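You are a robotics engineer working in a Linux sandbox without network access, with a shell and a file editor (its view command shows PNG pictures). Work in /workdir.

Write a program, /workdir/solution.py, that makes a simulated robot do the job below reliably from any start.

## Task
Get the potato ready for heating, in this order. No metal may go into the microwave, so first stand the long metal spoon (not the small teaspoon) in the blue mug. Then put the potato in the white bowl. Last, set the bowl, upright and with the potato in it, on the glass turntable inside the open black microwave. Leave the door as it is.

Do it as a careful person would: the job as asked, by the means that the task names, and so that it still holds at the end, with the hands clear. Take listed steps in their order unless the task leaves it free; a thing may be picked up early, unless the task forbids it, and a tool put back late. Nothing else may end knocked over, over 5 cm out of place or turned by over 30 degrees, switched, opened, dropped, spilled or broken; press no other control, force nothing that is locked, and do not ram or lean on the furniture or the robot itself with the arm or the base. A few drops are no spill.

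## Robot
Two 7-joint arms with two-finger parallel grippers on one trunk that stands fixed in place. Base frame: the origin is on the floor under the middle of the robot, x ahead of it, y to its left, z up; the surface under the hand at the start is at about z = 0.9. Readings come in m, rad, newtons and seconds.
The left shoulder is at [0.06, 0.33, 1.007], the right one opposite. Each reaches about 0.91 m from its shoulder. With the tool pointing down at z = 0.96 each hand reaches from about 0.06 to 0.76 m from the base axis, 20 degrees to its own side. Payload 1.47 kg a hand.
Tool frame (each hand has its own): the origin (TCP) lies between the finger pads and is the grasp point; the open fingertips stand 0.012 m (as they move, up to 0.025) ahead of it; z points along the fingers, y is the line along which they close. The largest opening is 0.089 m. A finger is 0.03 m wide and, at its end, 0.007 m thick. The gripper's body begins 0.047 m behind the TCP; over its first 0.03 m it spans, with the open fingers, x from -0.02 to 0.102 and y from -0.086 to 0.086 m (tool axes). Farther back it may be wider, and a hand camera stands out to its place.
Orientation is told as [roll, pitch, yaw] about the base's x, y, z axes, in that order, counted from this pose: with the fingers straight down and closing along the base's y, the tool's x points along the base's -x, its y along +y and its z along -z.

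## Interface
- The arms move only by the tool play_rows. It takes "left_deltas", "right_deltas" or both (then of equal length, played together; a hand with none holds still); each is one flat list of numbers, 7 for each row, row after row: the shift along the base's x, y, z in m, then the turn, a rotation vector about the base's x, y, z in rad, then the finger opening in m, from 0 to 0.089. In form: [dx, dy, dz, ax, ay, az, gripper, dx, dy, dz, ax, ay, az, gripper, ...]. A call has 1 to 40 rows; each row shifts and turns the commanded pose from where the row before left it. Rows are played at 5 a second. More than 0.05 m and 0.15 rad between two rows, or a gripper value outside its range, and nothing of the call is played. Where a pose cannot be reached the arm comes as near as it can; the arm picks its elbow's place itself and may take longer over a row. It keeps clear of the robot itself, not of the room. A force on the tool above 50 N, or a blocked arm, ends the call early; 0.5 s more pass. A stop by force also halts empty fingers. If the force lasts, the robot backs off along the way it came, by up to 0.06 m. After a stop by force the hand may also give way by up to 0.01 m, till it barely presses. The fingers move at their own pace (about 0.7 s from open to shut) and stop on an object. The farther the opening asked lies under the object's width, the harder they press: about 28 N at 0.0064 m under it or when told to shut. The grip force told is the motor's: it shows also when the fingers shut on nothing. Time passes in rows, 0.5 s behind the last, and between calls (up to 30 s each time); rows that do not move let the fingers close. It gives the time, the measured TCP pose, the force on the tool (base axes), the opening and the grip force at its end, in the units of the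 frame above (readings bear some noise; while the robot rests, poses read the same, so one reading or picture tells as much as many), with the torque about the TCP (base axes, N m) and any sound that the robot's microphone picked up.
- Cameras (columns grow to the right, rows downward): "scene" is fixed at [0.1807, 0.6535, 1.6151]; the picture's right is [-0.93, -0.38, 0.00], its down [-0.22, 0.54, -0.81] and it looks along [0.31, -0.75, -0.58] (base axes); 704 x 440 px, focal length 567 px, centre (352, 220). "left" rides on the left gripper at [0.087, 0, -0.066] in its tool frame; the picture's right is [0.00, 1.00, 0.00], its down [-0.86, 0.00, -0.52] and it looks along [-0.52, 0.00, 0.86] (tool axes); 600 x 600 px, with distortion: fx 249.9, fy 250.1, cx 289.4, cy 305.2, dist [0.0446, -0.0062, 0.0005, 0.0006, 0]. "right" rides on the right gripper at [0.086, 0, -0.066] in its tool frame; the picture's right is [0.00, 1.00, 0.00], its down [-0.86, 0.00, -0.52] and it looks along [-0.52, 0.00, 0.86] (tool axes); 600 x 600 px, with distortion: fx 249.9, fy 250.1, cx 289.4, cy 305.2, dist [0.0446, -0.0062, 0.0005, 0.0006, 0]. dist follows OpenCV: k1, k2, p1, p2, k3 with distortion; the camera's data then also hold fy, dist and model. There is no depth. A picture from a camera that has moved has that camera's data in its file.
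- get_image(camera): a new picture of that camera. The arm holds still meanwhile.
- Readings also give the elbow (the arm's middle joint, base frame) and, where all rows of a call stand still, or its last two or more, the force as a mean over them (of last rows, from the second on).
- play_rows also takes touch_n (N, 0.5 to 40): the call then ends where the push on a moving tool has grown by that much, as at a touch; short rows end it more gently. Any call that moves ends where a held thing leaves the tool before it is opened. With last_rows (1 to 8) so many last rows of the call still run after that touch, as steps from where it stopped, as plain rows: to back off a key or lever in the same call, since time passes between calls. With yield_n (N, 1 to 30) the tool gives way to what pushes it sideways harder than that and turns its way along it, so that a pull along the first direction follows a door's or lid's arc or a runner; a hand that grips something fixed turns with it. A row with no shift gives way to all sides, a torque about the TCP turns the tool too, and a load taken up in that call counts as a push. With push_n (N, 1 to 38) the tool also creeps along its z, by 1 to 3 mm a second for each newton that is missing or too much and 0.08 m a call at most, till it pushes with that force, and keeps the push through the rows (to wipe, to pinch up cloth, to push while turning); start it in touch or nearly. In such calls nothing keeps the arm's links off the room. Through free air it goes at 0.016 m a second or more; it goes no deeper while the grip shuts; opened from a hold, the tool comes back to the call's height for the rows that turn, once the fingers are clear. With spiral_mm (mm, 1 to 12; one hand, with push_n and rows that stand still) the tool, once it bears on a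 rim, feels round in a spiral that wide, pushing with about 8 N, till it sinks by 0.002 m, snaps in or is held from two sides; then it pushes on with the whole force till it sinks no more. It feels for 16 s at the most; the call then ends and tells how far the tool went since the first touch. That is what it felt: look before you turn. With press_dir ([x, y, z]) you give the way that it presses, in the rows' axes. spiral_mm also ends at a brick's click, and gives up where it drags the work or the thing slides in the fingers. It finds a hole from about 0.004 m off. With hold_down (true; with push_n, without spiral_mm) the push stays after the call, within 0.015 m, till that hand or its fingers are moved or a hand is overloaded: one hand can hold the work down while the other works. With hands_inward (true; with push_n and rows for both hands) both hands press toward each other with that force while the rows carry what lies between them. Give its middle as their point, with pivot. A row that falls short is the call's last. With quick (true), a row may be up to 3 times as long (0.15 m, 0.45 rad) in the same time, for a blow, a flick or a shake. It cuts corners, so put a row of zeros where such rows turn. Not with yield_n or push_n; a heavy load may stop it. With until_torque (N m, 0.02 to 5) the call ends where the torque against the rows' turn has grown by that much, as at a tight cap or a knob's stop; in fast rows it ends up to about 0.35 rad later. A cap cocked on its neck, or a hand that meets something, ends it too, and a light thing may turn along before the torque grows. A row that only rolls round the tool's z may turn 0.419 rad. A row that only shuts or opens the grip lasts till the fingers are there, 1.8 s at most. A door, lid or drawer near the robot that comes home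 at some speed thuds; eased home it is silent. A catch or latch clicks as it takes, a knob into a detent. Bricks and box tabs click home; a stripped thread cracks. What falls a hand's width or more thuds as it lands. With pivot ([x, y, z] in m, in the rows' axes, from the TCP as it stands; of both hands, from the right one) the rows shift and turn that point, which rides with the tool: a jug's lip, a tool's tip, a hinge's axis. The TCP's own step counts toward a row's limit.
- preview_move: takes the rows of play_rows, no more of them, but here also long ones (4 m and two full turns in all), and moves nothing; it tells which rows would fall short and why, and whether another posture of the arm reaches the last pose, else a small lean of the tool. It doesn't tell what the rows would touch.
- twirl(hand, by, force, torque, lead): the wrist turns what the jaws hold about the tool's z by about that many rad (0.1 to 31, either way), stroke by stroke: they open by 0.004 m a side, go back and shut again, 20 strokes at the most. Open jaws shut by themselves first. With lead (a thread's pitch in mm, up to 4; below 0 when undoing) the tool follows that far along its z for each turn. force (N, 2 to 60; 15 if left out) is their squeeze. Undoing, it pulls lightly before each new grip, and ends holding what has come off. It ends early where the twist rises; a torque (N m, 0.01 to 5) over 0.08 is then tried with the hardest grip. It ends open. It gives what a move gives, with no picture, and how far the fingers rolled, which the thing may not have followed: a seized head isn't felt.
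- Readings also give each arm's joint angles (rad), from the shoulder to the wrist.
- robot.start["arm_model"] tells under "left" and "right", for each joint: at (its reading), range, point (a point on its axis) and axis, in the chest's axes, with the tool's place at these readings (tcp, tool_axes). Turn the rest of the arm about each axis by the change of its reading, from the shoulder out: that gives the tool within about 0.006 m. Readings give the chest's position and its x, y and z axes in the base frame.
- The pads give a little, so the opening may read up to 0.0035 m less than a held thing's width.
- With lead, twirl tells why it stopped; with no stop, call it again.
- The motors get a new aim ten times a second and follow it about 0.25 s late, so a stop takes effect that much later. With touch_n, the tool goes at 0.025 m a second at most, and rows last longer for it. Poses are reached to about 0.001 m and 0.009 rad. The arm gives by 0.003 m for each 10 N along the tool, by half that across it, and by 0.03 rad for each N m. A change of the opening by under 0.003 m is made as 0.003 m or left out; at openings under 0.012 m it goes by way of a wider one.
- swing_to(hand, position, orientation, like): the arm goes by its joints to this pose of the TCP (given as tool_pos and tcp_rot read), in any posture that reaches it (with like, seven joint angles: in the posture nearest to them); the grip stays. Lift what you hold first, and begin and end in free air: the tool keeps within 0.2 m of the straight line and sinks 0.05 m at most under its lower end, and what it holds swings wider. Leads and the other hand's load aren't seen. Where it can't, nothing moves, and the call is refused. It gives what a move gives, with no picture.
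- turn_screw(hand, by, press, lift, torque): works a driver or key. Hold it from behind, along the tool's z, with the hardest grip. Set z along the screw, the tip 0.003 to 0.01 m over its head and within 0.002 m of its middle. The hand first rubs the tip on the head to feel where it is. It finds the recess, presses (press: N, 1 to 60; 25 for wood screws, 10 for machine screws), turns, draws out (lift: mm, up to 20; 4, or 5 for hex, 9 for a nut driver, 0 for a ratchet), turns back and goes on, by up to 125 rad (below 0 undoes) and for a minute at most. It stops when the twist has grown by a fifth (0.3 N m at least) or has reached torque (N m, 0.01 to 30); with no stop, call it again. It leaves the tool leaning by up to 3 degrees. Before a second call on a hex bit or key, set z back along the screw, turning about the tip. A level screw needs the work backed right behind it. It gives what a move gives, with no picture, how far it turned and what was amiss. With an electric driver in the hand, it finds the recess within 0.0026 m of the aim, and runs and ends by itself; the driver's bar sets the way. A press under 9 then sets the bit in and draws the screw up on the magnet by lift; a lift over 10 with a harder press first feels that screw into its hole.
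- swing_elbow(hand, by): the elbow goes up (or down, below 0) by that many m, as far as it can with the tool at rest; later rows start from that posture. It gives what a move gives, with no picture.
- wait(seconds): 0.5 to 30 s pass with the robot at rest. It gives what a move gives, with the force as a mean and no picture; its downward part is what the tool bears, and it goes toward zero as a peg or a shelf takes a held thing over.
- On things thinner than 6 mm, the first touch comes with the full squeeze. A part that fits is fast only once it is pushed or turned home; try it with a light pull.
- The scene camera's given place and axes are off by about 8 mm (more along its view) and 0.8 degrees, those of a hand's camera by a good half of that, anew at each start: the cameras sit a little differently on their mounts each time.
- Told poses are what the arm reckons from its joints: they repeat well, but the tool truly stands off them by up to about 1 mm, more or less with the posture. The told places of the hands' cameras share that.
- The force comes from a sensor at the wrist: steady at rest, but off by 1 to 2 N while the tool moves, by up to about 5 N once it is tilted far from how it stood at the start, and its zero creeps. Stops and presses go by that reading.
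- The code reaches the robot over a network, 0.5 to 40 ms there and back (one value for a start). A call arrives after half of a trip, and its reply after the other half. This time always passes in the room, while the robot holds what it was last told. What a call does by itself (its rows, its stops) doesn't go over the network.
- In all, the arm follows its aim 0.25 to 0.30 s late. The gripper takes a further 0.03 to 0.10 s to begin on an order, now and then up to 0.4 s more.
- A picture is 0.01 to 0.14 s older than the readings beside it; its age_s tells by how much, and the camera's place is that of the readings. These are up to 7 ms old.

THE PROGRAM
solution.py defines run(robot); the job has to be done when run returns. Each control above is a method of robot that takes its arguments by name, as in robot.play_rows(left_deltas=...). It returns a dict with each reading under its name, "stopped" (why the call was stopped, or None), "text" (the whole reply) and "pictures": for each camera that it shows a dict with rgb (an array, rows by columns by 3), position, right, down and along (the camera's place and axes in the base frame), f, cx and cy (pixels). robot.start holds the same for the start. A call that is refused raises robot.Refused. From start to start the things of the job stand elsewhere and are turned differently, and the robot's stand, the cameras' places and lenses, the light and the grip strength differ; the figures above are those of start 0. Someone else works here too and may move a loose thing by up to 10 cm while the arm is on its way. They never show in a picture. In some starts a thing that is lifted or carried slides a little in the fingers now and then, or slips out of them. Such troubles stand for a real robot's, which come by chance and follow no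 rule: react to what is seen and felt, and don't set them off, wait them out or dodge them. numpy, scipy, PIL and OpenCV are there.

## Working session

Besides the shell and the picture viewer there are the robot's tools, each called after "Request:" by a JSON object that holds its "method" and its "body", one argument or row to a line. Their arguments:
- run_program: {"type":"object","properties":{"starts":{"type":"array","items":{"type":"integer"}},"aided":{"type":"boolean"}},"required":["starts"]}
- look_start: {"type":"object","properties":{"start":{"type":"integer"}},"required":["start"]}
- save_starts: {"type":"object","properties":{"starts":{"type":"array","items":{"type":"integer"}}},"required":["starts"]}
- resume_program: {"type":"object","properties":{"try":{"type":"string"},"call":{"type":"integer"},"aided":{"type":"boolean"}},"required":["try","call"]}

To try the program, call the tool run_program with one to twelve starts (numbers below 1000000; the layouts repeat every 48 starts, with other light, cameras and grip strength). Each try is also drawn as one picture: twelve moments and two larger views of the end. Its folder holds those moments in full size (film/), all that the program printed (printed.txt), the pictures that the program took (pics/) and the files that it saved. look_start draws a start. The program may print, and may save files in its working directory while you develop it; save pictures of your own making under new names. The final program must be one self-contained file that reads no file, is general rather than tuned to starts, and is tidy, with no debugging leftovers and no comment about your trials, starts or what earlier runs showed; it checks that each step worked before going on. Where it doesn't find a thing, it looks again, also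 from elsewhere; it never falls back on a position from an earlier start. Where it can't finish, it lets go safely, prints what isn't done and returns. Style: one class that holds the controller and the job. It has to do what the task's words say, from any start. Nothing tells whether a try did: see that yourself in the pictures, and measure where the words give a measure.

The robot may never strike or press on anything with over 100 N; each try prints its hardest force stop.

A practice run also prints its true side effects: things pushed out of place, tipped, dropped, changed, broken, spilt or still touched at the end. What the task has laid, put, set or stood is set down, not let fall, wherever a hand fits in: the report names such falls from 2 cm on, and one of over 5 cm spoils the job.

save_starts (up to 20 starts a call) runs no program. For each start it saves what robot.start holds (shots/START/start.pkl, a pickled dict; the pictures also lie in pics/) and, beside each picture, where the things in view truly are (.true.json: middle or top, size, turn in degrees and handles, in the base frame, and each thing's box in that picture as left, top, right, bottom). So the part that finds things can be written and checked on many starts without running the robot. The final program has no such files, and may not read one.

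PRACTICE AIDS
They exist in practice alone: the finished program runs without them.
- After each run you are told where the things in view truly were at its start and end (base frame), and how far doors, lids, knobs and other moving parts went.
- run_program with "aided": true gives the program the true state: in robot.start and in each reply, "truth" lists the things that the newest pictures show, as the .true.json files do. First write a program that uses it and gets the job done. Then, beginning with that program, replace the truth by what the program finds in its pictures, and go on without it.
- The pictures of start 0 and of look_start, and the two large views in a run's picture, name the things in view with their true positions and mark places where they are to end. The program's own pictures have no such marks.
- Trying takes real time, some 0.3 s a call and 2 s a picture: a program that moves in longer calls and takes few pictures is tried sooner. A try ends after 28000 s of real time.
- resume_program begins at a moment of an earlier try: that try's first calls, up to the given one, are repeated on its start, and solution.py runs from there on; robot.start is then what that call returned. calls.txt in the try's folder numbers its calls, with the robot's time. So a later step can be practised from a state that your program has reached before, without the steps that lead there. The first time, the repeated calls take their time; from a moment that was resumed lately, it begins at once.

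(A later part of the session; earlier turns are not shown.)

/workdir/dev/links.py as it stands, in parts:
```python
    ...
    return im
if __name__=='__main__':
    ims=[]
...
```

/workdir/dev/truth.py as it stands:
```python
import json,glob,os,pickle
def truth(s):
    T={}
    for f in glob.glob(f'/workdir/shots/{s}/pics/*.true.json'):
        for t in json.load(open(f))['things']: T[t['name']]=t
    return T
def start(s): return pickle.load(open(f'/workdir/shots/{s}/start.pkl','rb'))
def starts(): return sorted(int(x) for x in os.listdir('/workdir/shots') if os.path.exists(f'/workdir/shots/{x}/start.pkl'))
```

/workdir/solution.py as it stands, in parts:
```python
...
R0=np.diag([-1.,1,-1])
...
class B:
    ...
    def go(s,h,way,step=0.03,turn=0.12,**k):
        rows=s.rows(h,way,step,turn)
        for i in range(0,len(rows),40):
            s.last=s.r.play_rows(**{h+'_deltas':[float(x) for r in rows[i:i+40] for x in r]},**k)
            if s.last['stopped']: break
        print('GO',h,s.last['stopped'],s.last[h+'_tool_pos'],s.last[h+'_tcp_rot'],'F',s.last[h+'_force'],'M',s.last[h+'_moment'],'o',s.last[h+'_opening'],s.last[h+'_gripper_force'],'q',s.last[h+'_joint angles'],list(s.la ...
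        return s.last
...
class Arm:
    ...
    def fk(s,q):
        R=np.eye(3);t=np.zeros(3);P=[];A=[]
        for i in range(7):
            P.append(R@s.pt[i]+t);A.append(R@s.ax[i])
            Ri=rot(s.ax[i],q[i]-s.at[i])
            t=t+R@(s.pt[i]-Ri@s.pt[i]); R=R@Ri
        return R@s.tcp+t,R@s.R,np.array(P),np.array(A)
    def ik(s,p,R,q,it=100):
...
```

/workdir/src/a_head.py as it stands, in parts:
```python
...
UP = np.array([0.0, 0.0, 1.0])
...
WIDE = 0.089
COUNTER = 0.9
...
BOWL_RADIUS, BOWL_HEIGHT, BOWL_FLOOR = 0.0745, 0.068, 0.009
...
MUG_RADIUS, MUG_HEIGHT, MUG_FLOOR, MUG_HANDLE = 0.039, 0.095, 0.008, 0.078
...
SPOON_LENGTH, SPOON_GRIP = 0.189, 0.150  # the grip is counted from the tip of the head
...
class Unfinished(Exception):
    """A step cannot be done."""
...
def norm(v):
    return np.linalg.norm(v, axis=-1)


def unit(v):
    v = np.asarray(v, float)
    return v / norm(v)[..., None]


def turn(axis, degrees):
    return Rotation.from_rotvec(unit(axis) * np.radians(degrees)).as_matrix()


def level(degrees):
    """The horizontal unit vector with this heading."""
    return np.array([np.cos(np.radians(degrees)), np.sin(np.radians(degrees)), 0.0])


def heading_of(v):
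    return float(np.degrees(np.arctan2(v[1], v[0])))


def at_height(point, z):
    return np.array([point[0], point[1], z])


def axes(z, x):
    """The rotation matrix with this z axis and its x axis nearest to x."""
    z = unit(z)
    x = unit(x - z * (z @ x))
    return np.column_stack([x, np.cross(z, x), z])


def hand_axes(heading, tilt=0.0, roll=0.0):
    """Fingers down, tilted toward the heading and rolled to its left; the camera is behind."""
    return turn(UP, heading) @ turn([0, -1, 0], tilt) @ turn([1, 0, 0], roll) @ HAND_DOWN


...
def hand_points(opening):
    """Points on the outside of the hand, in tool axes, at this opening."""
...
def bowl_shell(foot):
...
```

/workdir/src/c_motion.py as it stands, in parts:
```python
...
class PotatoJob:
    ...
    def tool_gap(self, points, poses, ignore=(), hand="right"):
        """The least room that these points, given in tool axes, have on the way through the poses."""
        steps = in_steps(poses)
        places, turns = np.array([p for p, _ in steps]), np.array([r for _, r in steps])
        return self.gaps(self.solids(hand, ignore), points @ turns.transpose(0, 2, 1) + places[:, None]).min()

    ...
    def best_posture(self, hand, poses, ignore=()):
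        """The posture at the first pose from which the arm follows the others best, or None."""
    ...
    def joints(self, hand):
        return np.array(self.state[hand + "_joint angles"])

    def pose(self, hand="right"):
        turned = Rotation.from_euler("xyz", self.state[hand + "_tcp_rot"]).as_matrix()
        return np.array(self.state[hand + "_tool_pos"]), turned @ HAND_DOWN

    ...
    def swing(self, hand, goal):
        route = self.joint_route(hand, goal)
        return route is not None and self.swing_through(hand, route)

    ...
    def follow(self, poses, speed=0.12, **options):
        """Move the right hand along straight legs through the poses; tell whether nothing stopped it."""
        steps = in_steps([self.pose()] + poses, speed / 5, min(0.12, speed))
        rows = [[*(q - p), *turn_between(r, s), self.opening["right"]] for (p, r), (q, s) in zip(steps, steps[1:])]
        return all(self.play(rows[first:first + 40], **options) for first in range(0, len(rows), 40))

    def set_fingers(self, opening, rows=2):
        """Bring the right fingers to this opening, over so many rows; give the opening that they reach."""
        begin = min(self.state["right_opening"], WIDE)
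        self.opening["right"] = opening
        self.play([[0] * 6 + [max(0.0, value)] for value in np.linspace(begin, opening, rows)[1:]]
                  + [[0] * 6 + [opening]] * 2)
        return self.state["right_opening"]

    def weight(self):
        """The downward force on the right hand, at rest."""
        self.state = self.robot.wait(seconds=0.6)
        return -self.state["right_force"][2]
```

```bash
cd /workdir/src; cat > x_dev1.py <<'E'

    # ------------------------------------------------------------ dev
    def log(self, what):
        s = self.state
        print(f"{s['time']:6.1f} {what}: stop={s['stopped']} p={s['right_tool_pos']} F={s['right_force']} M={s['right_moment']} o={s['right_opening']} g={s['right_gripper_force']} q={s['right_joint angles']}", [l for l in s['text'].split('\n') if ':' not in l or 'sound' in l or 'heard' in l])

    def snap(self, cam, tag):
        import pickle
        r = self.robot.get_image(camera=cam)
        self.count = getattr(self, 'count', 0) + 1
        pickle.dump({'reply': r, 'last': {k: v for k, v in self.state.items() if k != 'pictures'}}, open(f'p{self.count:02d}_{tag}_{cam}.pkl', 'wb'))
        self.take_truth(r['truth'], tag)

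    def take_truth(self, truth, tag=''):
        for t in truth:
            n = t['name']
            if n in ('spoon', 'mug', 'potato', 'cereal bowl'):
                key = (t['centre'], t['yaw'], t['tilt'])
                if self.__dict__.setdefault('seen', {}).get(n) != key and t['centre'][1] < 0.5:
                    self.seen[n] = key
                    print('      truth', tag, n, key, t['foot_top_z'])
            c = np.array(t.get('centre', t.get('top', [0, 0, 0])), float)
            if n == 'microwave cavity':
                self.oven = Record(centre=c, heading=t['yaw'] + 90)
            if n == 'cereal bowl':
                self.bowl = at_height(c, c[2] - 0.034)
            if n == 'mug' and c[1] < 0.5:
                self.mug = Record(centre=at_height(c - 0.019 * level(t['yaw']), COUNTER), handle=t['yaw'])
            if n == 'potato':
                self.potato = Record(centre=c, heading=t['yaw'])
            if n == 'spoon' and t['tilt'] < 40:
                u = level(t['yaw'] + 180)
                self.spoon = Record(tip=at_height(c - 0.082 * u, 0.912), end=at_height(c + 0.085 * u, 0.997), doubt=0.0)

    def go_look(self, hand, pose, tag):
        q = self.best_posture(hand, [pose])
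        ok = q is not None and self.swing(hand, q)
        self.log(f'look {tag} {ok}')
        self.snap(hand, tag)

    def start_on(self, options, ignore):
        for merit, poses, extra in sorted(options, key=lambda o: -o[0])[:12]:
            q = self.best_posture("right", poses, ignore)
            if q is not None and self.swing("right", q):
                print('chosen', merit, extra, q.round(2))
                return poses, extra
        raise Unfinished('no way')

    def spoon_ways(self, grasp, tip, end):
        p, r = grasp
        along = unit(end - tip)
        own = axes(along, np.array([0, 1.0, 0]))
        body = np.vstack([np.linspace(tip, end, 12), tip + 0.03 * along + [[0, 0.02, 0], [0, -0.02, 0]]])
        shut, slack = hand_points(0.01), hand_points(0.04)
        options = []
        for heading in range(0, 181, 15):
            for side, lean, cost in ((0, 20, 0), (45, 18, 0.002), (-45, 18, 0.002), (90, 15, 0.004), (-90, 15, 0.004), (0, 4, 0.006), (180, 10, 0.008)):
                def held(lean, offset, z):
                    way = level(heading + side)
                    s = axes(UP + np.tan(np.radians(lean)) * way, level(heading + 90)) @ own.T
                    return at_height(self.mug.centre + offset * way, z) - s @ tip, s
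                over, down = held(lean / 3, 0, COUNTER + MUG_HEIGHT + 0.022), held(lean, -0.006, COUNTER + MUG_FLOOR)
                away = (down[0] - 0.06 * down[1][:, 2] + 0.02 * UP, down[1])
                ahead = (over[0] - 0.07 * level(heading), over[1])
                gap = min(self.tool_gap(shut, [ahead, over, down], ['spoon']), self.tool_gap(slack, [down, away], ['spoon']),
                          self.tool_gap(body, [ahead, over, down], ['spoon', 'mug', 'mug handle', 'counter']) + 0.01)
                if gap > 0.008:
                    options.append((min(gap, 0.03) - cost - 0.00008 * abs(heading - heading_of(-r[:, 0])), [ahead, over, down, away], (heading, side, lean, gap)))
        return sorted(options, key=lambda o: -o[0]), np.vstack([shut, body])

    def do_spoon(self):
        sp = self.spoon
        along = unit(sp.end - sp.tip)
        r = hand_axes(heading_of(along))
        p = sp.tip + SPOON_GRIP * along + 0.013 * UP
        self.set_fingers(0.04)
        print('gap', self.tool_gap(hand_points(0.04), [(p + 0.08 * UP, r), (p, r)], ['spoon']))
        tip, end = r.T @ (sp.tip - p), r.T @ (sp.end - p)
        ways, load = self.spoon_ways((p, r), tip, end)
        lifted = (p + 0.115 * UP - 0.02 * level(heading_of(along)), r)
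        options = []
        for merit, poses, extra in ways[:20]:
            if self.tool_gap(load, [lifted, poses[0]], ['spoon']) > 0.008:
                options.append((merit, [(p + 0.08 * UP, r), (p, r), lifted] + poses, extra))
        poses, _ = self.start_on(options, ['spoon'])
        self.log('above spoon'); self.snap('right', 'abovespoon'); self.snap('left', 'abovespoon')
        self.follow([(p + 0.03 * UP, r)]); self.follow([poses[1]], touch_n=4); self.log('at spoon'); self.snap('right', 'atspoon')
        self.set_fingers(0.0, 4); self.log('shut'); self.snap('right', 'shutspoon')
        self.follow([poses[2]], 0.08); self.log('lifted'); self.snap('right', 'liftspoon'); self.snap('left', 'liftspoon')
        self.follow([poses[3]], 0.1); self.log('ahead'); self.snap('right', 'aheadmug'); self.snap('left', 'aheadmug')
        self.follow([poses[4]], 0.1); self.log('over'); self.snap('right', 'overmug'); self.snap('left', 'overmug')
        self.follow([poses[5], (poses[5][0] - 0.008 * UP, poses[5][1])], touch_n=2.5); self.log(f'down {poses[5][0]}'); self.snap('right', 'inmug')
        self.set_fingers(0.04, 5); self.snap('right', 'released')
        self.follow([poses[6]], 0.06); self.log('away'); self.snap('right', 'away'); self.snap('left', 'away')
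        q, s = poses[5]
        self.spoon = Record(tip=q + s @ tip, end=q + s @ end, doubt=0.025)

    def do_potato(self):
        self.go_look('right', (np.array([0.40, -0.17, 1.22]), hand_axes(0, -12)), 'survey2')
        po = self.potato
        options = []
        self.set_fingers(WIDE)
        wide, held = hand_points(WIDE), hand_points(0.075)
        for flip, off, tilt, roll in itertools.product((0, 180), (0, 12, -12), (0, 15, -15), (0, 12, -12, 22, -22)):
            r = hand_axes(po.heading + flip + off, tilt, roll)
            p = at_height(po.centre, COUNTER + 0.034 + 0.0002 * abs(roll))
            above = (p - 0.09 * r[:, 2], r)
            gap = min(self.tool_gap(wide, [above, (p, r)], ['potato', 'counter']), self.tool_gap(wide, [(p, r)], ['potato']) + 0.01)
            if gap < 0.006: continue
            for h in (-60, -30, 0, 30, 60, 90, 120, 150, 180, -90, -120, -150):
                s = turn(UP, h - po.heading - flip) @ r
                q = at_height(self.bowl, p[2] + BOWL_FLOOR)
                twist = abs((h - po.heading - flip + 180) % 360 - 180)
                if twist > 100: continue
                g2 = self.tool_gap(held, [(q + 0.09 * UP, s), (q, s)], ['potato', 'bowl', 'counter'])
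                if g2 > 0.01:
                    options.append((min(gap, 0.02) + min(g2, 0.02) - 0.0003 * (abs(off) + abs(roll)) - 0.0002 * abs(tilt) - 0.00002 * twist - 0.00005 * abs((h + 90) % 180 - 90),
                                    [above, (p, r), (p + 0.11 * UP, r), (q + 0.1 * UP, s), (q, s), (q + 0.1 * UP, s)], (flip, off, tilt, roll, h, gap, g2)))
        poses, _ = self.start_on(options, ['potato'])
        self.log('above potato'); self.snap('right', 'abovepotato'); self.snap('left', 'abovepotato')
        self.follow([poses[1]], touch_n=4); self.log('at potato'); self.snap('right', 'atpotato')
        self.set_fingers(0.0, 2); self.log('shut')
        self.follow([poses[2]], 0.08); self.log('lifted'); self.snap('right', 'liftpotato')
        self.follow([poses[3]], 0.1); self.log('over'); self.snap('right', 'overbowl'); self.snap('left', 'overbowl')
        self.follow([(poses[4][0] - 0.01 * UP, poses[4][1])], touch_n=2.5); self.log(f'down {poses[4][0]}'); self.snap('right', 'inbowl')
        self.set_fingers(self.state['right_opening'] + 0.014, 5); self.log('open')
        self.follow([poses[5]], 0.06); self.log('away'); self.snap('right', 'potatoaway')

    def rim_grip(self, side, pitch, flare, depth, heading):
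        """Tool pose from the bowl's foot, for fingers that point along the heading."""
        out, ahead = np.array([0, side, 0.0]), np.array([1.0, 0, 0])
        wall = turn(ahead, -side * flare) @ UP
        z = np.cos(np.radians(pitch)) * ahead - np.sin(np.radians(pitch)) * wall
        r = axes(z, -UP)
        p = 0.0725 * out + BOWL_HEIGHT * UP - depth * wall - 0.005 * z
        t = turn(UP, heading - heading_of(z))
        return t @ p, t @ r, t @ wall

    def do_bowl(self, side=-1, pitch=38, flare=20, depth=0.010):
        self.go_look('right', (np.array([0.40, -0.17, 1.22]), hand_axes(0, -12)), 'survey3')
        self.set_fingers(0.03)
        options = []
        for heading in range(-45, 91, 15):
            p, r, wall = self.rim_grip(side, pitch, flare, depth, heading)
            p = p + self.bowl
            above = (p + 0.065 * wall, r)
            gap = self.tool_gap(hand_points(0.03), [above, (p, r)], ['bowl', 'potato', 'counter'])
            print(heading, gap, self.tool_gap(hand_points(0.03), [(p, r)], ['bowl', 'potato']), bowl_shell(self.bowl)(hand_points(0.03) @ r.T + p).min())
            if gap > 0.01:
                options.append((min(gap, 0.03) - 0.0001 * abs(heading - 20), [above, (p, r), (p + 0.1 * UP, r)], heading))
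        poses, _ = self.start_on(options, ['bowl', 'potato'])
        self.log('above bowl'); self.snap('right', 'abovebowl'); self.snap('left', 'abovebowl')
        print(self.weight())
        self.follow([poses[1]], touch_n=4); self.log('at bowl'); self.snap('right', 'atbowl')
        self.set_fingers(0.0, 5); self.log('shut'); self.snap('right', 'shutbowl')
        self.follow([(poses[1][0] + 0.02 * UP, poses[1][1])], 0.04); self.log('lift a bit'); self.snap('right', 'bowlup1')
        self.follow([poses[2]], 0.06); self.weight(); self.log('lifted'); self.snap('right', 'bowlup'); self.snap('left', 'bowlup'); self.snap('scene', 'bowlup')
        self.robot.wait(seconds=5); self.snap('right', 'bowlwait')

    def run(self):
        self.take_truth(self.robot.start['truth'])
        oven, self.oven = self.oven, None
        self.go_look('left', (np.array([0.30, 0.33, 1.36]), hand_axes(-80, 22)), 'park')
        self.oven = None
        self.go_look('right', (np.array([0.36, -0.16, 1.25]), hand_axes(0, -12)), 'survey')
        self.oven = oven
        self.go_look('right', (np.array([0.50, -0.15, 1.20]), hand_axes(-16, 25)), 'oven')
        self.do_spoon()
        self.do_potato()
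        self.do_bowl()


def run(robot):
    PotatoJob(robot).run()
E
cat a_head.py c_motion.py x_dev1.py > ../solution.py
cat > ../dev/mock.py <<'E'
import sys,time,importlib.util,numpy as np,copy,os
from truth import *; from kin import *; from base import R0
class Refused(Exception): pass
class Mock:
    Refused=Refused
    def __init__(s,n,T=None):
        s.start=start(n); s.T=list((T or truth(n)).values()); s.start['truth']=s.T
        s.arm={h:Arm(s.start,h) for h in('left','right')}; s.q={h:s.arm[h].at.copy() for h in s.arm}; s.o={h:0.089 for h in s.arm}; s.t=0; s.calls=0
    def reply(s):
        d={'stopped':None,'text':'','time':s.t}; s.calls+=1
        for h in s.arm:
            p,R,_,_=s.arm[h].fk(s.q[h]); d[h+'_tool_pos']=p.round(4).tolist(); d[h+'_tcp_rot']=Ro.from_matrix(R@R0).as_euler('xyz').round(4).tolist()
            d[h+'_joint angles']=s.q[h].round(3).tolist(); d[h+'_opening']=s.o[h]; d[h+'_force']=[0,0,0]; d[h+'_moment']=[0,0,0]; d[h+'_gripper_force']=0
        return d
    def play_rows(s,right_deltas,**k):
        h='right'; p,R,_,_=s.arm[h].fk(s.q[h])
        for r in np.array(right_deltas).reshape(-1,7):
            assert np.linalg.norm(r[:3])<=.05 and np.linalg.norm(r[3:6])<=.15 and 0<=r[6]<=.089
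            p=p+r[:3]; R=Ro.from_rotvec(r[3:6]).as_matrix()@R; s.q[h],ok=s.arm[h].ik(p,R,s.q[h]); s.t+=.2; s.o[h]=r[6] if r[6]>0 else getattr(s,'shut',0.01)
            if not ok: print('MOCK: out of reach')
        return s.reply()
    def swing_to(s,hand,position,orientation,like):
        s.q[hand]=np.array(like); s.t+=1.5; return s.reply()
    def wait(s,seconds): s.t+=seconds; return s.reply()
    def get_image(s,camera): return {'truth':s.T,'pictures':{}}
def load(f='/workdir/solution.py'):
    sp=importlib.util.spec_from_file_location('sol',f); m=importlib.util.module_from_spec(sp); sp.loader.exec_module(m); return m
if __name__=='__main__':
    m=load(); os.makedirs('/tmp/mock',exist_ok=True); os.chdir('/tmp/mock')
    for n in sys.argv[1:]:
        t=time.time(); m.run(Mock(int(n))); print('cpu',time.time()-t)
E
cd ../dev; python3 mock.py 0 2>&1 | cut -c1-220
```

```text
      truth  spoon ([0.475, -0.014, 0.959], -81.0, 33) [0.9, 1.018]
      truth  mug ([0.269, 0.11, 0.947], 8.0, 0) [0.9, 0.995]
      truth  potato ([0.332, -0.047, 0.926], -166.0, 0) [0.9, 0.953]
      truth  cereal bowl ([0.48, -0.07, 0.934], -90.0, 0) [0.9, 0.968]
   6.0 look park True: stop=None p=[0.3528, -0.1702, 1.2686] F=[0, 0, 0] M=[0, 0, 0] o=0.089 g=0 q=[1.093, -0.288, -0.418, 1.398, -0.128, 2.005, -2.505] ['']
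   7.5 look survey True: stop=None p=[0.36, -0.16, 1.25] F=[0, 0, 0] M=[0, 0, 0] o=0.089 g=0 q=[1.062, -0.098, -0.556, 1.263, 0.06, 2.144, -2.6] ['']
  10.5 look oven True: stop=None p=[0.5, -0.15, 1.2] F=[0, 0, 0] M=[0, 0, 0] o=0.089 g=0 q=[1.042, -0.237, -0.417, 1.717, -0.442, 1.374, -2.212] ['']
gap 0.015040654814925256
chosen 0.029519999999999998 (105, 0, 20, np.float64(0.03450072166506033)) [ 0.67  0.25  0.08  1.42 -0.02  1.47  2.16]
  17.1 above spoon: stop=None p=[0.4669, 0.037, 1.073] F=[0, 0, 0] M=[0, 0, 0] o=0.04 g=0 q=[0.666, 0.251, 0.081, 1.424, -0.02, 1.468, 2.161] ['']
  18.1 at spoon: stop=None p=[0.4669, 0.037, 0.993] F=[0, 0, 0] M=[0, 0, 0] o=0.04 g=0 q=[0.664, 0.249, 0.08, 1.654, -0.021, 1.239, 2.162] ['']
  19.1 shut: stop=None p=[0.4669, 0.037, 0.993] F=[0, 0, 0] M=[0, 0, 0] o=0.01 g=0 q=[0.664, 0.249, 0.08, 1.654, -0.021, 1.239, 2.162] ['']
  20.7 lifted: stop=None p=[0.4701, 0.0173, 1.1081] F=[0, 0, 0] M=[0, 0, 0] o=0.01 g=0 q=[0.645, 0.232, 0.07, 1.348, -0.016, 1.562, 2.127] ['']
  22.9 ahead: stop=None p=[0.2666, 0.0461, 1.1731] F=[0, 0, 0] M=[0, 0, 0] o=0.01 g=0 q=[0.704, -0.547, -0.011, 2.287, 0.992, 1.118, 1.67] ['']
  23.7 over: stop=None p=[0.2485, 0.1137, 1.1732] F=[0, 0, 0] M=[0, 0, 0] o=0.01 g=0 q=[0.752, -0.429, 0.117, 2.205, 1.048, 0.97, 1.726] ['']
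  24.9 down [0.24075537 0.14254723 1.05845766]: stop=None p=[0.2407, 0.1426, 1.0505] F=[0, 0, 0] M=[0, 0, 0] o=0.01 g=0 q=[0.755, -0.258, 0.273, 2.28, 0.92, 0.754, 1.764] ['']
  27.5 away: stop=None p=[0.2514, 0.103, 1.1223] F=[0, 0, 0] M=[0, 0, 0] o=0.04 g=0 q=[0.702, -0.391, 0.193, 2.205, 0.818, 0.985, 1.853] ['']
  33.5 look survey2 True: stop=None p=[0.4, -0.17, 1.22] F=[0, 0, 0] M=[0, 0, 0] o=0.04 g=0 q=[-1.694, -0.793, 1.023, 1.211, 0.784, 2.409, 2.854] ['']
chosen 0.03306463245330805 (0, 0, 0, 0, 120, np.float64(0.024612938582331774), np.float64(0.01754463245330805)) [-0.42 -0.6   0.97  2.15  0.5   1.39  0.12]
  38.6 above potato: stop=None p=[0.332, -0.047, 1.024] F=[0, 0, 0] M=[0, 0, 0] o=0.089 g=0 q=[-0.421, -0.605, 0.973, 2.145, 0.498, 1.391, 0.118] ['']
  39.4 at potato: stop=None p=[0.332, -0.047, 0.934] F=[0, 0, 0] M=[0, 0, 0] o=0.089 g=0 q=[-0.454, -0.563, 1.131, 2.339, 0.563, 1.133, 0.103] ['']
  40.0 shut: stop=None p=[0.332, -0.047, 0.934] F=[0, 0, 0] M=[0, 0, 0] o=0.01 g=0 q=[-0.454, -0.563, 1.131, 2.339, 0.563, 1.133, 0.103] ['']
  41.4 lifted: stop=None p=[0.332, -0.047, 1.044] F=[0, 0, 0] M=[0, 0, 0] o=0.01 g=0 q=[-0.422, -0.601, 0.95, 2.093, 0.482, 1.444, 0.124] ['']
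  44.0 over: stop=None p=[0.48, -0.07, 1.043] F=[0, 0, 0] M=[0, 0, 0] o=0.01 g=0 q=[-1.278, -0.544, 1.502, 1.735, 0.546, 1.466, 1.196] ['']
  45.0 down [ 0.48  -0.07   0.943]: stop=None p=[0.48, -0.07, 0.933] F=[0, 0, 0] M=[0, 0, 0] o=0.01 g=0 q=[-1.316, -0.617, 1.646, 1.965, 0.664, 1.209, 1.124] ['']
  46.2 open: stop=None p=[0.48, -0.07, 0.933] F=[0, 0, 0] M=[0, 0, 0] o=0.024 g=0 q=[-1.316, -0.617, 1.646, 1.965, 0.664, 1.209, 1.124] ['']
  48.2 away: stop=None p=[0.48, -0.07, 1.043] F=[0, 0, 0] M=[0, 0, 0] o=0.024 g=0 q=[-1.278, -0.542, 1.503, 1.735, 0.544, 1.465, 1.197] ['']
  51.2 look survey3 True: stop=None p=[0.4, -0.17, 1.22] F=[0, 0, 0] M=[0, 0, 0] o=0.024 g=0 q=[-1.609, -0.698, 1.101, 1.23, 0.692, 2.335, 2.94] ['']
-45 0.040226004155493 0.015253066904024504 -0.0002735468117475732
-30 0.037503063205885825 0.015253066904024504 -0.0002735468117475732
-15 0.032393562019950244 0.015253066904024393 -0.00027354681174759704
0 0.027181248071766015 0.015253066904024504 -0.0002735468117475732
15 0.023366770660074844 0.015253066904024393 -0.0002735468117476105
30 0.021798116939679264 0.015253066904024393 -0.00027354681174759704
45 0.022926028321979323 0.015253066904024504 -0.0002735468117475732
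60 0.026416813704454818 0.015253066904024393 -0.00027354681174759704
75 0.03065438568920109 0.015253066904024504 -0.0002735468117475602
90 0.03278865017836542 0.015253066904024504 -0.00027354681174753415
chosen 0.0265 -15 [ 0.18 -0.63  0.49  2.68 -0.89  0.59 -1.55]
  57.8 above bowl: stop=None p=[0.4305, -0.1481, 1.0226] F=[0, 0, 0] M=[0, 0, 0] o=0.03 g=0 q=[0.181, -0.628, 0.491, 2.678, -0.89, 0.585, -1.549] ['']
0
  59.0 at bowl: stop=None p=[0.4415, -0.1287, 0.9615] F=[0, 0, 0] M=[0, 0, 0] o=0.03 g=0 q=[-0.008, -0.452, 0.703, 2.654, -1.127, 0.523, -1.228] ['']
  60.2 shut: stop=None p=[0.4415, -0.1287, 0.9615] F=[0, 0, 0] M=[0, 0, 0] o=0.01 g=0 q=[-0.008, -0.452, 0.703, 2.654, -1.127, 0.523, -1.228] ['']
  60.8 lift a bit: stop=None p=[0.4416, -0.1288, 0.9815] F=[0, 0, 0] M=[0, 0, 0] o=0.01 g=0 q=[0.041, -0.491, 0.651, 2.645, -1.043, 0.539, -1.33] ['']
  62.8 lifted: stop=None p=[0.4415, -0.1288, 1.0615] F=[0, 0, 0] M=[0, 0, 0] o=0.01 g=0 q=[0.19, -0.59, 0.498, 2.552, -0.814, 0.667, -1.641] ['']
cpu 3.199174165725708
```

```bash
cd /workdir/src; sed -i 's/self.set_fingers(0.03)/self.set_fingers(0.038)/; s/hand_points(0.03)/hand_points(0.038)/g' x_dev1.py; cat a_head.py c_motion.py x_dev1.py > ../solution.py
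```

```text
(no output)
```

Request:
{"method": "run_program", "body": {
  "starts": [0],
  "aided": true
}}

```text
start 0: the program ran to its end; ended at 105 s after 87 calls; force stops 0; side effects: white bowl is still touched; picture: runs/006_start0/film.png
truly, at the start (base frame, m): spoon middle [0.475, -0.014, 0.959], turned -81.0 degrees; mug middle [0.269, 0.11, 0.947], turned 8.0 degrees; potato middle [0.332, -0.047, 0.926], turned -166.0 degrees; cereal bowl middle [0.48, -0.07, 0.934], turned -90.0 degrees; microwave cavity top [0.873, -0.23, 0.965], turned -106.0 degrees; microwave door middle [0.611, 0.062, 1.042], turned to 100.0 degrees (shut 0.0, open 100.0); thaw by time key middle [0.652, -0.394, 1.101], slid to -0.0 (shut 0.0, open 0.001); bun top middle [0.601, 0.35, 0.95]; beef patty middle [0.601, 0.347, 0.928]; bun base middle [0.599, 0.35, 0.914]
truly, at the end (base frame, m): spoon middle [0.243, 0.133, 0.982], turned -72.0 degrees; mug middle [0.269, 0.11, 0.947], turned 8.0 degrees; potato middle [0.474, -0.072, 1.033], turned -173.0 degrees; cereal bowl middle [0.475, -0.072, 1.033], turned -84.0 degrees; microwave cavity top [0.873, -0.23, 0.965], turned -106.0 degrees; microwave door middle [0.611, 0.062, 1.042], turned to 100.0 degrees (shut 0.0, open 100.0); thaw by time key middle [0.652, -0.394, 1.101], slid to -0.0 (shut 0.0, open 0.001); weight down key middle [0.652, -0.393, 1.012], slid to -0.0 (shut 0.0, open 0.001); countdown key middle [0.652, -0.393, 0.997], slid to -0.0 (shut 0.0, open 0.001); cook power key middle [0.648, -0.409, 1.031], slid to -0.0 (shut 0.0, open 0.001); thaw by weight key middle [0.643, -0.424, 1.101], slid to -0.0 (shut 0.0, open 0.001); weight up key middle [0.644, -0.424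, 1.012], slid to -0.0 (shut 0.0, open 0.001); time of day key middle [0.644, -0.424, 0.997], slid to -0.0 (shut 0.0, open 0.001); door release button middle [0.652, -0.408, 0.93], slid to -0.0 (shut 0.0, open 0.007); phone charger middle [0.816, -0.038, 1.186], turned -16.0 degrees; tissue pack middle [0.828, -0.202, 1.185], turned -105.0 degrees
truly, parts that move: microwave door turns from 0 (shut) to 100 (open) degrees: 100 at the start, 100 to 100 on the way, 100 at the end; thaw by time key slides from 0 (shut) to 1 (open) mm: -0 at the start, -0 to -0 on the way, -0 at the end; thaw by weight key slides from 0 (shut) to 1 (open) mm: -0 at the start, -0 to -0 on the way, -0 at the end; cook power key slides from 0 (shut) to 1 (open) mm: -0 at the start, -0 to -0 on the way, -0 at the end; weight down key slides from 0 (shut) to 1 (open) mm: -0 at the start, -0 to -0 on the way, -0 at the end; countdown key slides from 0 (shut) to 1 (open) mm: -0 at the start, -0 to -0 on the way, -0 at the end; weight up key slides from 0 (shut) to 1 (open) mm: -0 at the start, -0 to -0 on the way, -0 at the end; stop key slides from 0 (shut) to 1 (open) mm: -0 at the start, -0 to -0 on the way, -0 at the end
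.935], -180.0, 3) [0.906, 0.963]
  73.5 open: stop=None p=[0.4801, -0.0698, 0.9425] F=[0.3, 0.2, 0.1] M=[-0.03, 0.05, 0.0] o=0.0796 g=0.0 q=[-1.405, -0.319, 1.855, 1.976, 0.34, 1.098, 0.304] []
  75.8 away: stop=None p=[0.4801, -0.0695, 1.0434] F=[0.2, 0.3, 0.2] M=[-0.05, 0.04, 0.0] o=0.0796 g=0.0 q=[-1.295, -0.232, 1.719, 1.759, 0.239, 1.351, 0.374] []
      truth potatoaway potato ([0.479, -0.069, 0.934], 180.0, 4) [0.905, 0.964]
  80.8 look survey3 True: stop=None p=[0.4002, -0.1698, 1.2196] F=[0.1, 0.5, -0.5] M=[-0.06, 0.02, 0.02] o=0.0796 g=0.1 q=[-1.676, -0.778, 1.035, 1.218, 0.766, 2.393, 2.866] []
-45 0.05 0.015253066904024504 0.002419890010984672
-30 0.05 0.015253066904024504 0.002419890010984698
-15 0.05 0.015253066904024393 0.002419890010984698
0 0.05 0.015253066904024504 0.002419890010984672
15 0.05 0.015253066904024393 0.002419890010984685
30 0.05 0.015253066904024393 0.002419890010984685
45 0.05 0.015253066904024504 0.002419890010984698
60 0.05 0.015253066904024393 0.002419890010984698
75 0.05 0.015253066904024504 0.002419890010984659
90 0.05 0.015253066904024504 0.002419890010984724
chosen 0.0295 15 [ 0.11 -0.49  0.52  2.77  0.93 -0.14  2.59]
  88.3 above bowl: stop=None p=[0.4764, -0.1624, 1.0226] F=[-0.1, -0.3, 0.2] M=[0.01, 0.01, 0.02] o=0.0384 g=0.0 q=[0.115, -0.489, 0.522, 2.761, 0.965, -0.143, 2.566] []
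-0.2
  92.5 at bowl: stop=None p=[0.4756, -0.1404, 0.9615] F=[0.6, -0.1, -0.1] M=[0.02, 0.02, 0.03] o=0.0384 g=0.0 q=[0.431, -0.202, 0.291, 2.812, 0.773, -0.485, 2.751] []
  94.8 shut: stop=None p=[0.4762, -0.1402, 0.9624] F=[2.1, 1.0, 2.9] M=[0.05, -0.01, -0.15] o=0.0163 g=27.2 q=[0.435, -0.206, 0.279, 2.813, 0.754, -0.48, 2.766] []
      truth shutbowl potato ([0.474, -0.072, 0.934], -173.0, 0) [0.908, 0.961]
      truth shutbowl cereal bowl ([0.475, -0.072, 0.934], -84.0, 0) [0.9, 0.969]
  96.0 lift a bit: stop=None p=[0.4757, -0.1406, 0.9797] F=[0.4, 0.3, -5.2] M=[-0.36, -0.07, -0.04] o=0.0163 g=27.0 q=[0.374, -0.267, 0.367, 2.777, 0.915, -0.405, 2.623] []
      truth bowlup1 potato ([0.474, -0.074, 0.951], -173.0, 1) [0.924, 0.977]
      truth bowlup1 cereal bowl ([0.475, -0.073, 0.95], -84.0, 1) [0.915, 0.985]
  99.0 lifted: stop=None p=[0.4764, -0.1395, 1.0626] F=[-0.1, 0.2, -5.1] M=[-0.34, -0.07, -0.04] o=0.0163 g=26.4 q=[-0.258, -0.71, 0.829, 2.641, 1.115, 0.175, 2.538] []
      truth bowlup potato ([0.474, -0.072, 1.033], -173.0, 1) [1.007, 1.06]
      truth bowlup cereal bowl ([0.475, -0.072, 1.033], -84.0, 1) [0.998, 1.068]
```

```bash
cd /workdir; d=$(ls -d runs/* | tail -1); echo $d; cut -c1-200 $d/printed.txt
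```

```text
runs/006_start0
      truth  spoon ([0.475, -0.014, 0.959], -81.0, 33) [0.9, 1.018]
      truth  mug ([0.269, 0.11, 0.947], 8.0, 0) [0.9, 0.995]
      truth  potato ([0.332, -0.047, 0.926], -166.0, 0) [0.9, 0.953]
      truth  cereal bowl ([0.48, -0.07, 0.934], -90.0, 0) [0.9, 0.968]
   7.8 look park True: stop=None p=[0.3529, -0.1701, 1.2686] F=[0.1, 0.6, -0.3] M=[-0.09, 0.0, 0.0] o=0.0887 g=0.0 q=[1.093, -0.288, -0.417, 1.398, -0.127, 2.005, -2.505] []
   8.8 look survey True: stop=None p=[0.3602, -0.1603, 1.2499] F=[-0.4, 0.4, -0.5] M=[-0.06, -0.04, 0.02] o=0.0887 g=0.0 q=[1.059, -0.101, -0.548, 1.265, 0.054, 2.142, -2.599] []
  11.1 look oven True: stop=None p=[0.4998, -0.1503, 1.2003] F=[0.7, 0.5, 0.3] M=[-0.07, 0.09, -0.05] o=0.0887 g=0.1 q=[1.016, -0.236, -0.394, 1.717, -0.438, 1.374, -2.215] []
gap 0.015040654814925256
chosen 0.029519999999999998 (105, 0, 20, np.float64(0.03450072166506033)) [ 0.67  0.25  0.08  1.42 -0.02  1.47  2.16]
  21.4 above spoon: stop=None p=[0.4668, 0.0368, 1.0728] F=[0.6, 0.0, -0.4] M=[0.0, 0.1, 0.01] o=0.0405 g=0.1 q=[0.695, 0.25, 0.047, 1.424, -0.01, 1.468, 2.152] []
  24.4 at spoon: stop=None p=[0.4668, 0.0372, 0.9924] F=[0.0, 0.4, -0.3] M=[-0.06, -0.01, 0.01] o=0.0405 g=0.1 q=[0.691, 0.25, 0.049, 1.656, -0.012, 1.237, 2.162] []
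  26.5 shut: stop=None p=[0.4667, 0.0372, 0.9924] F=[-0.1, 0.3, -0.4] M=[-0.06, 0.0, 0.0] o=0.0121 g=27.8 q=[0.691, 0.248, 0.049, 1.656, -0.012, 1.237, 2.162] []
  28.7 lifted: stop=None p=[0.4703, 0.0167, 1.1078] F=[-0.4, 0.6, -1.0] M=[-0.06, -0.05, -0.01] o=0.0121 g=28.2 q=[0.667, 0.229, 0.042, 1.353, -0.007, 1.559, 2.119] []
      truth liftspoon spoon ([0.479, -0.035, 1.074], -81.0, 33) [1.015, 1.133]
  31.4 ahead: stop=None p=[0.266, 0.0466, 1.1731] F=[0.4, -0.1, -0.9] M=[0.07, 0.04, 0.03] o=0.0121 g=27.7 q=[0.719, -0.55, -0.017, 2.288, 0.983, 1.107, 1.681] []
      truth aheadmug spoon ([0.264, 0.054, 1.111], 103.0, 96) [1.016, 1.206]
      truth aheadmug spoon ([0.264, 0.054, 1.111], 104.0, 96) [1.016, 1.206]
  32.8 over: stop=None p=[0.2488, 0.1141, 1.1731] F=[0.1, 0.2, -0.9] M=[0.05, 0.0, 0.03] o=0.0121 g=27.8 q=[0.763, -0.428, 0.108, 2.206, 1.047, 0.967, 1.726] []
      truth overmug spoon ([0.247, 0.122, 1.111], 105.0, 96) [1.016, 1.206]
  38.4 down [0.24075537 0.14254723 1.05845766]: stop=stopped in row 6 (right hand): the force on the tool changed by as much as was asked; the commanded pose now lies on the row's line, as far along a
      truth inmug spoon ([0.244, 0.135, 1.0], -71.0, 83) [0.905, 1.096]
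      truth released spoon ([0.243, 0.133, 0.982], -72.0, 55) [0.899, 1.065]
  42.5 away: stop=None p=[0.2516, 0.1028, 1.1228] F=[0.0, 0.6, -0.3] M=[-0.03, 0.01, 0.01] o=0.0396 g=0.0 q=[0.698, -0.396, 0.194, 2.21, 0.827, 0.981, 1.843] []
  48.1 look survey2 True: stop=None p=[0.3999, -0.1702, 1.2197] F=[-0.1, 0.1, -0.2] M=[-0.02, 0.0, 0.01] o=0.0396 g=0.1 q=[-1.677, -0.778, 1.033, 1.218, 0.77, 2.396, 2.869] []
chosen 0.03972 (0, 0, 0, 0, 180, np.float64(0.024612938582331774), np.float64(0.05)) [-0.42 -0.6   0.97  2.15  0.5   1.39  0.12]
  57.0 above potato: stop=None p=[0.3319, -0.0473, 1.0236] F=[0.4, 0.4, 0.4] M=[-0.07, 0.06, 0.01] o=0.0884 g=0.1 q=[-0.403, -0.592, 0.963, 2.149, 0.485, 1.386, 0.127] []
  61.2 at potato: stop=None p=[0.3322, -0.0472, 0.9345] F=[0.1, 0.2, -0.1] M=[-0.04, 0.0, 0.01] o=0.0884 g=0.2 q=[-0.421, -0.529, 1.11, 2.34, 0.527, 1.119, 0.131] []
  62.7 shut: stop=None p=[0.332, -0.0468, 0.9345] F=[0.3, 0.0, 0.0] M=[-0.08, 0.01, 0.0] o=0.0656 g=28.4 q=[-0.421, -0.529, 1.11, 2.339, 0.525, 1.119, 0.134] []
  64.7 lifted: stop=None p=[0.3326, -0.0471, 1.0435] F=[0.6, 0.2, -1.4] M=[-0.04, 0.07, 0.0] o=0.0656 g=27.9 q=[-0.384, -0.579, 0.93, 2.1, 0.459, 1.426, 0.147] []
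      truth liftpotato potato ([0.332, -0.047, 1.035], -166.0, 0) [1.009, 1.062]
  66.8 over: stop=None p=[0.4791, -0.0699, 1.0438] F=[0.2, -0.2, -1.6] M=[0.01, 0.0, -0.01] o=0.0656 g=27.7 q=[-1.309, -0.206, 1.747, 1.761, 0.213, 1.349, 0.396] []
      truth overbowl potato ([0.479, -0.07, 1.035], -180.0, 0) [1.009, 1.062]
  71.8 down [ 0.48  -0.07   0.943]: stop=stopped in row 5 (right hand): the force on the tool changed by as much as was asked; the commanded pose now lies on the row's line, as far along as the tool g
      truth inbowl potato ([0.479, -0.069, 0.935], -180.0, 3) [0.906, 0.963]
  73.5 open: stop=None p=[0.4801, -0.0698, 0.9425] F=[0.3, 0.2, 0.1] M=[-0.03, 0.05, 0.0] o=0.0796 g=0.0 q=[-1.405, -0.319, 1.855, 1.976, 0.34, 1.098, 0.304] []
  75.8 away: stop=None p=[0.4801, -0.0695, 1.0434] F=[0.2, 0.3, 0.2] M=[-0.05, 0.04, 0.0] o=0.0796 g=0.0 q=[-1.295, -0.232, 1.719, 1.759, 0.239, 1.351, 0.374] []
      truth potatoaway potato ([0.479, -0.069, 0.934], 180.0, 4) [0.905, 0.964]
  80.8 look survey3 True: stop=None p=[0.4002, -0.1698, 1.2196] F=[0.1, 0.5, -0.5] M=[-0.06, 0.02, 0.02] o=0.0796 g=0.1 q=[-1.676, -0.778, 1.035, 1.218, 0.766, 2.393, 2.866] []
-45 0.05 0.015253066904024504 0.002419890010984672
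-30 0.05 0.015253066904024504 0.002419890010984698
-15 0.05 0.015253066904024393 0.002419890010984698
0 0.05 0.015253066904024504 0.002419890010984672
15 0.05 0.015253066904024393 0.002419890010984685
30 0.05 0.015253066904024393 0.002419890010984685
45 0.05 0.015253066904024504 0.002419890010984698
60 0.05 0.015253066904024393 0.002419890010984698
75 0.05 0.015253066904024504 0.002419890010984659
90 0.05 0.015253066904024504 0.002419890010984724
chosen 0.0295 15 [ 0.11 -0.49  0.52  2.77  0.93 -0.14  2.59]
  88.3 above bowl: stop=None p=[0.4764, -0.1624, 1.0226] F=[-0.1, -0.3, 0.2] M=[0.01, 0.01, 0.02] o=0.0384 g=0.0 q=[0.115, -0.489, 0.522, 2.761, 0.965, -0.143, 2.566] []
-0.2
  92.5 at bowl: stop=None p=[0.4756, -0.1404, 0.9615] F=[0.6, -0.1, -0.1] M=[0.02, 0.02, 0.03] o=0.0384 g=0.0 q=[0.431, -0.202, 0.291, 2.812, 0.773, -0.485, 2.751] []
  94.8 shut: stop=None p=[0.4762, -0.1402, 0.9624] F=[2.1, 1.0, 2.9] M=[0.05, -0.01, -0.15] o=0.0163 g=27.2 q=[0.435, -0.206, 0.279, 2.813, 0.754, -0.48, 2.766] []
      truth shutbowl potato ([0.474, -0.072, 0.934], -173.0, 0) [0.908, 0.961]
      truth shutbowl cereal bowl ([0.475, -0.072, 0.934], -84.0, 0) [0.9, 0.969]
  96.0 lift a bit: stop=None p=[0.4757, -0.1406, 0.9797] F=[0.4, 0.3, -5.2] M=[-0.36, -0.07, -0.04] o=0.0163 g=27.0 q=[0.374, -0.267, 0.367, 2.777, 0.915, -0.405, 2.623] []
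      truth bowlup1 potato ([0.474, -0.074, 0.951], -173.0, 1) [0.924, 0.977]
      truth bowlup1 cereal bowl ([0.475, -0.073, 0.95], -84.0, 1) [0.915, 0.985]
  99.0 lifted: stop=None p=[0.4764, -0.1395, 1.0626] F=[-0.1, 0.2, -5.1] M=[-0.34, -0.07, -0.04] o=0.0163 g=26.4 q=[-0.258, -0.71, 0.829, 2.641, 1.115, 0.175, 2.538] []
      truth bowlup potato ([0.474, -0.072, 1.033], -173.0, 1) [1.007, 1.06]
      truth bowlup cereal bowl ([0.475, -0.072, 1.033], -84.0, 1) [0.998, 1.068]
```

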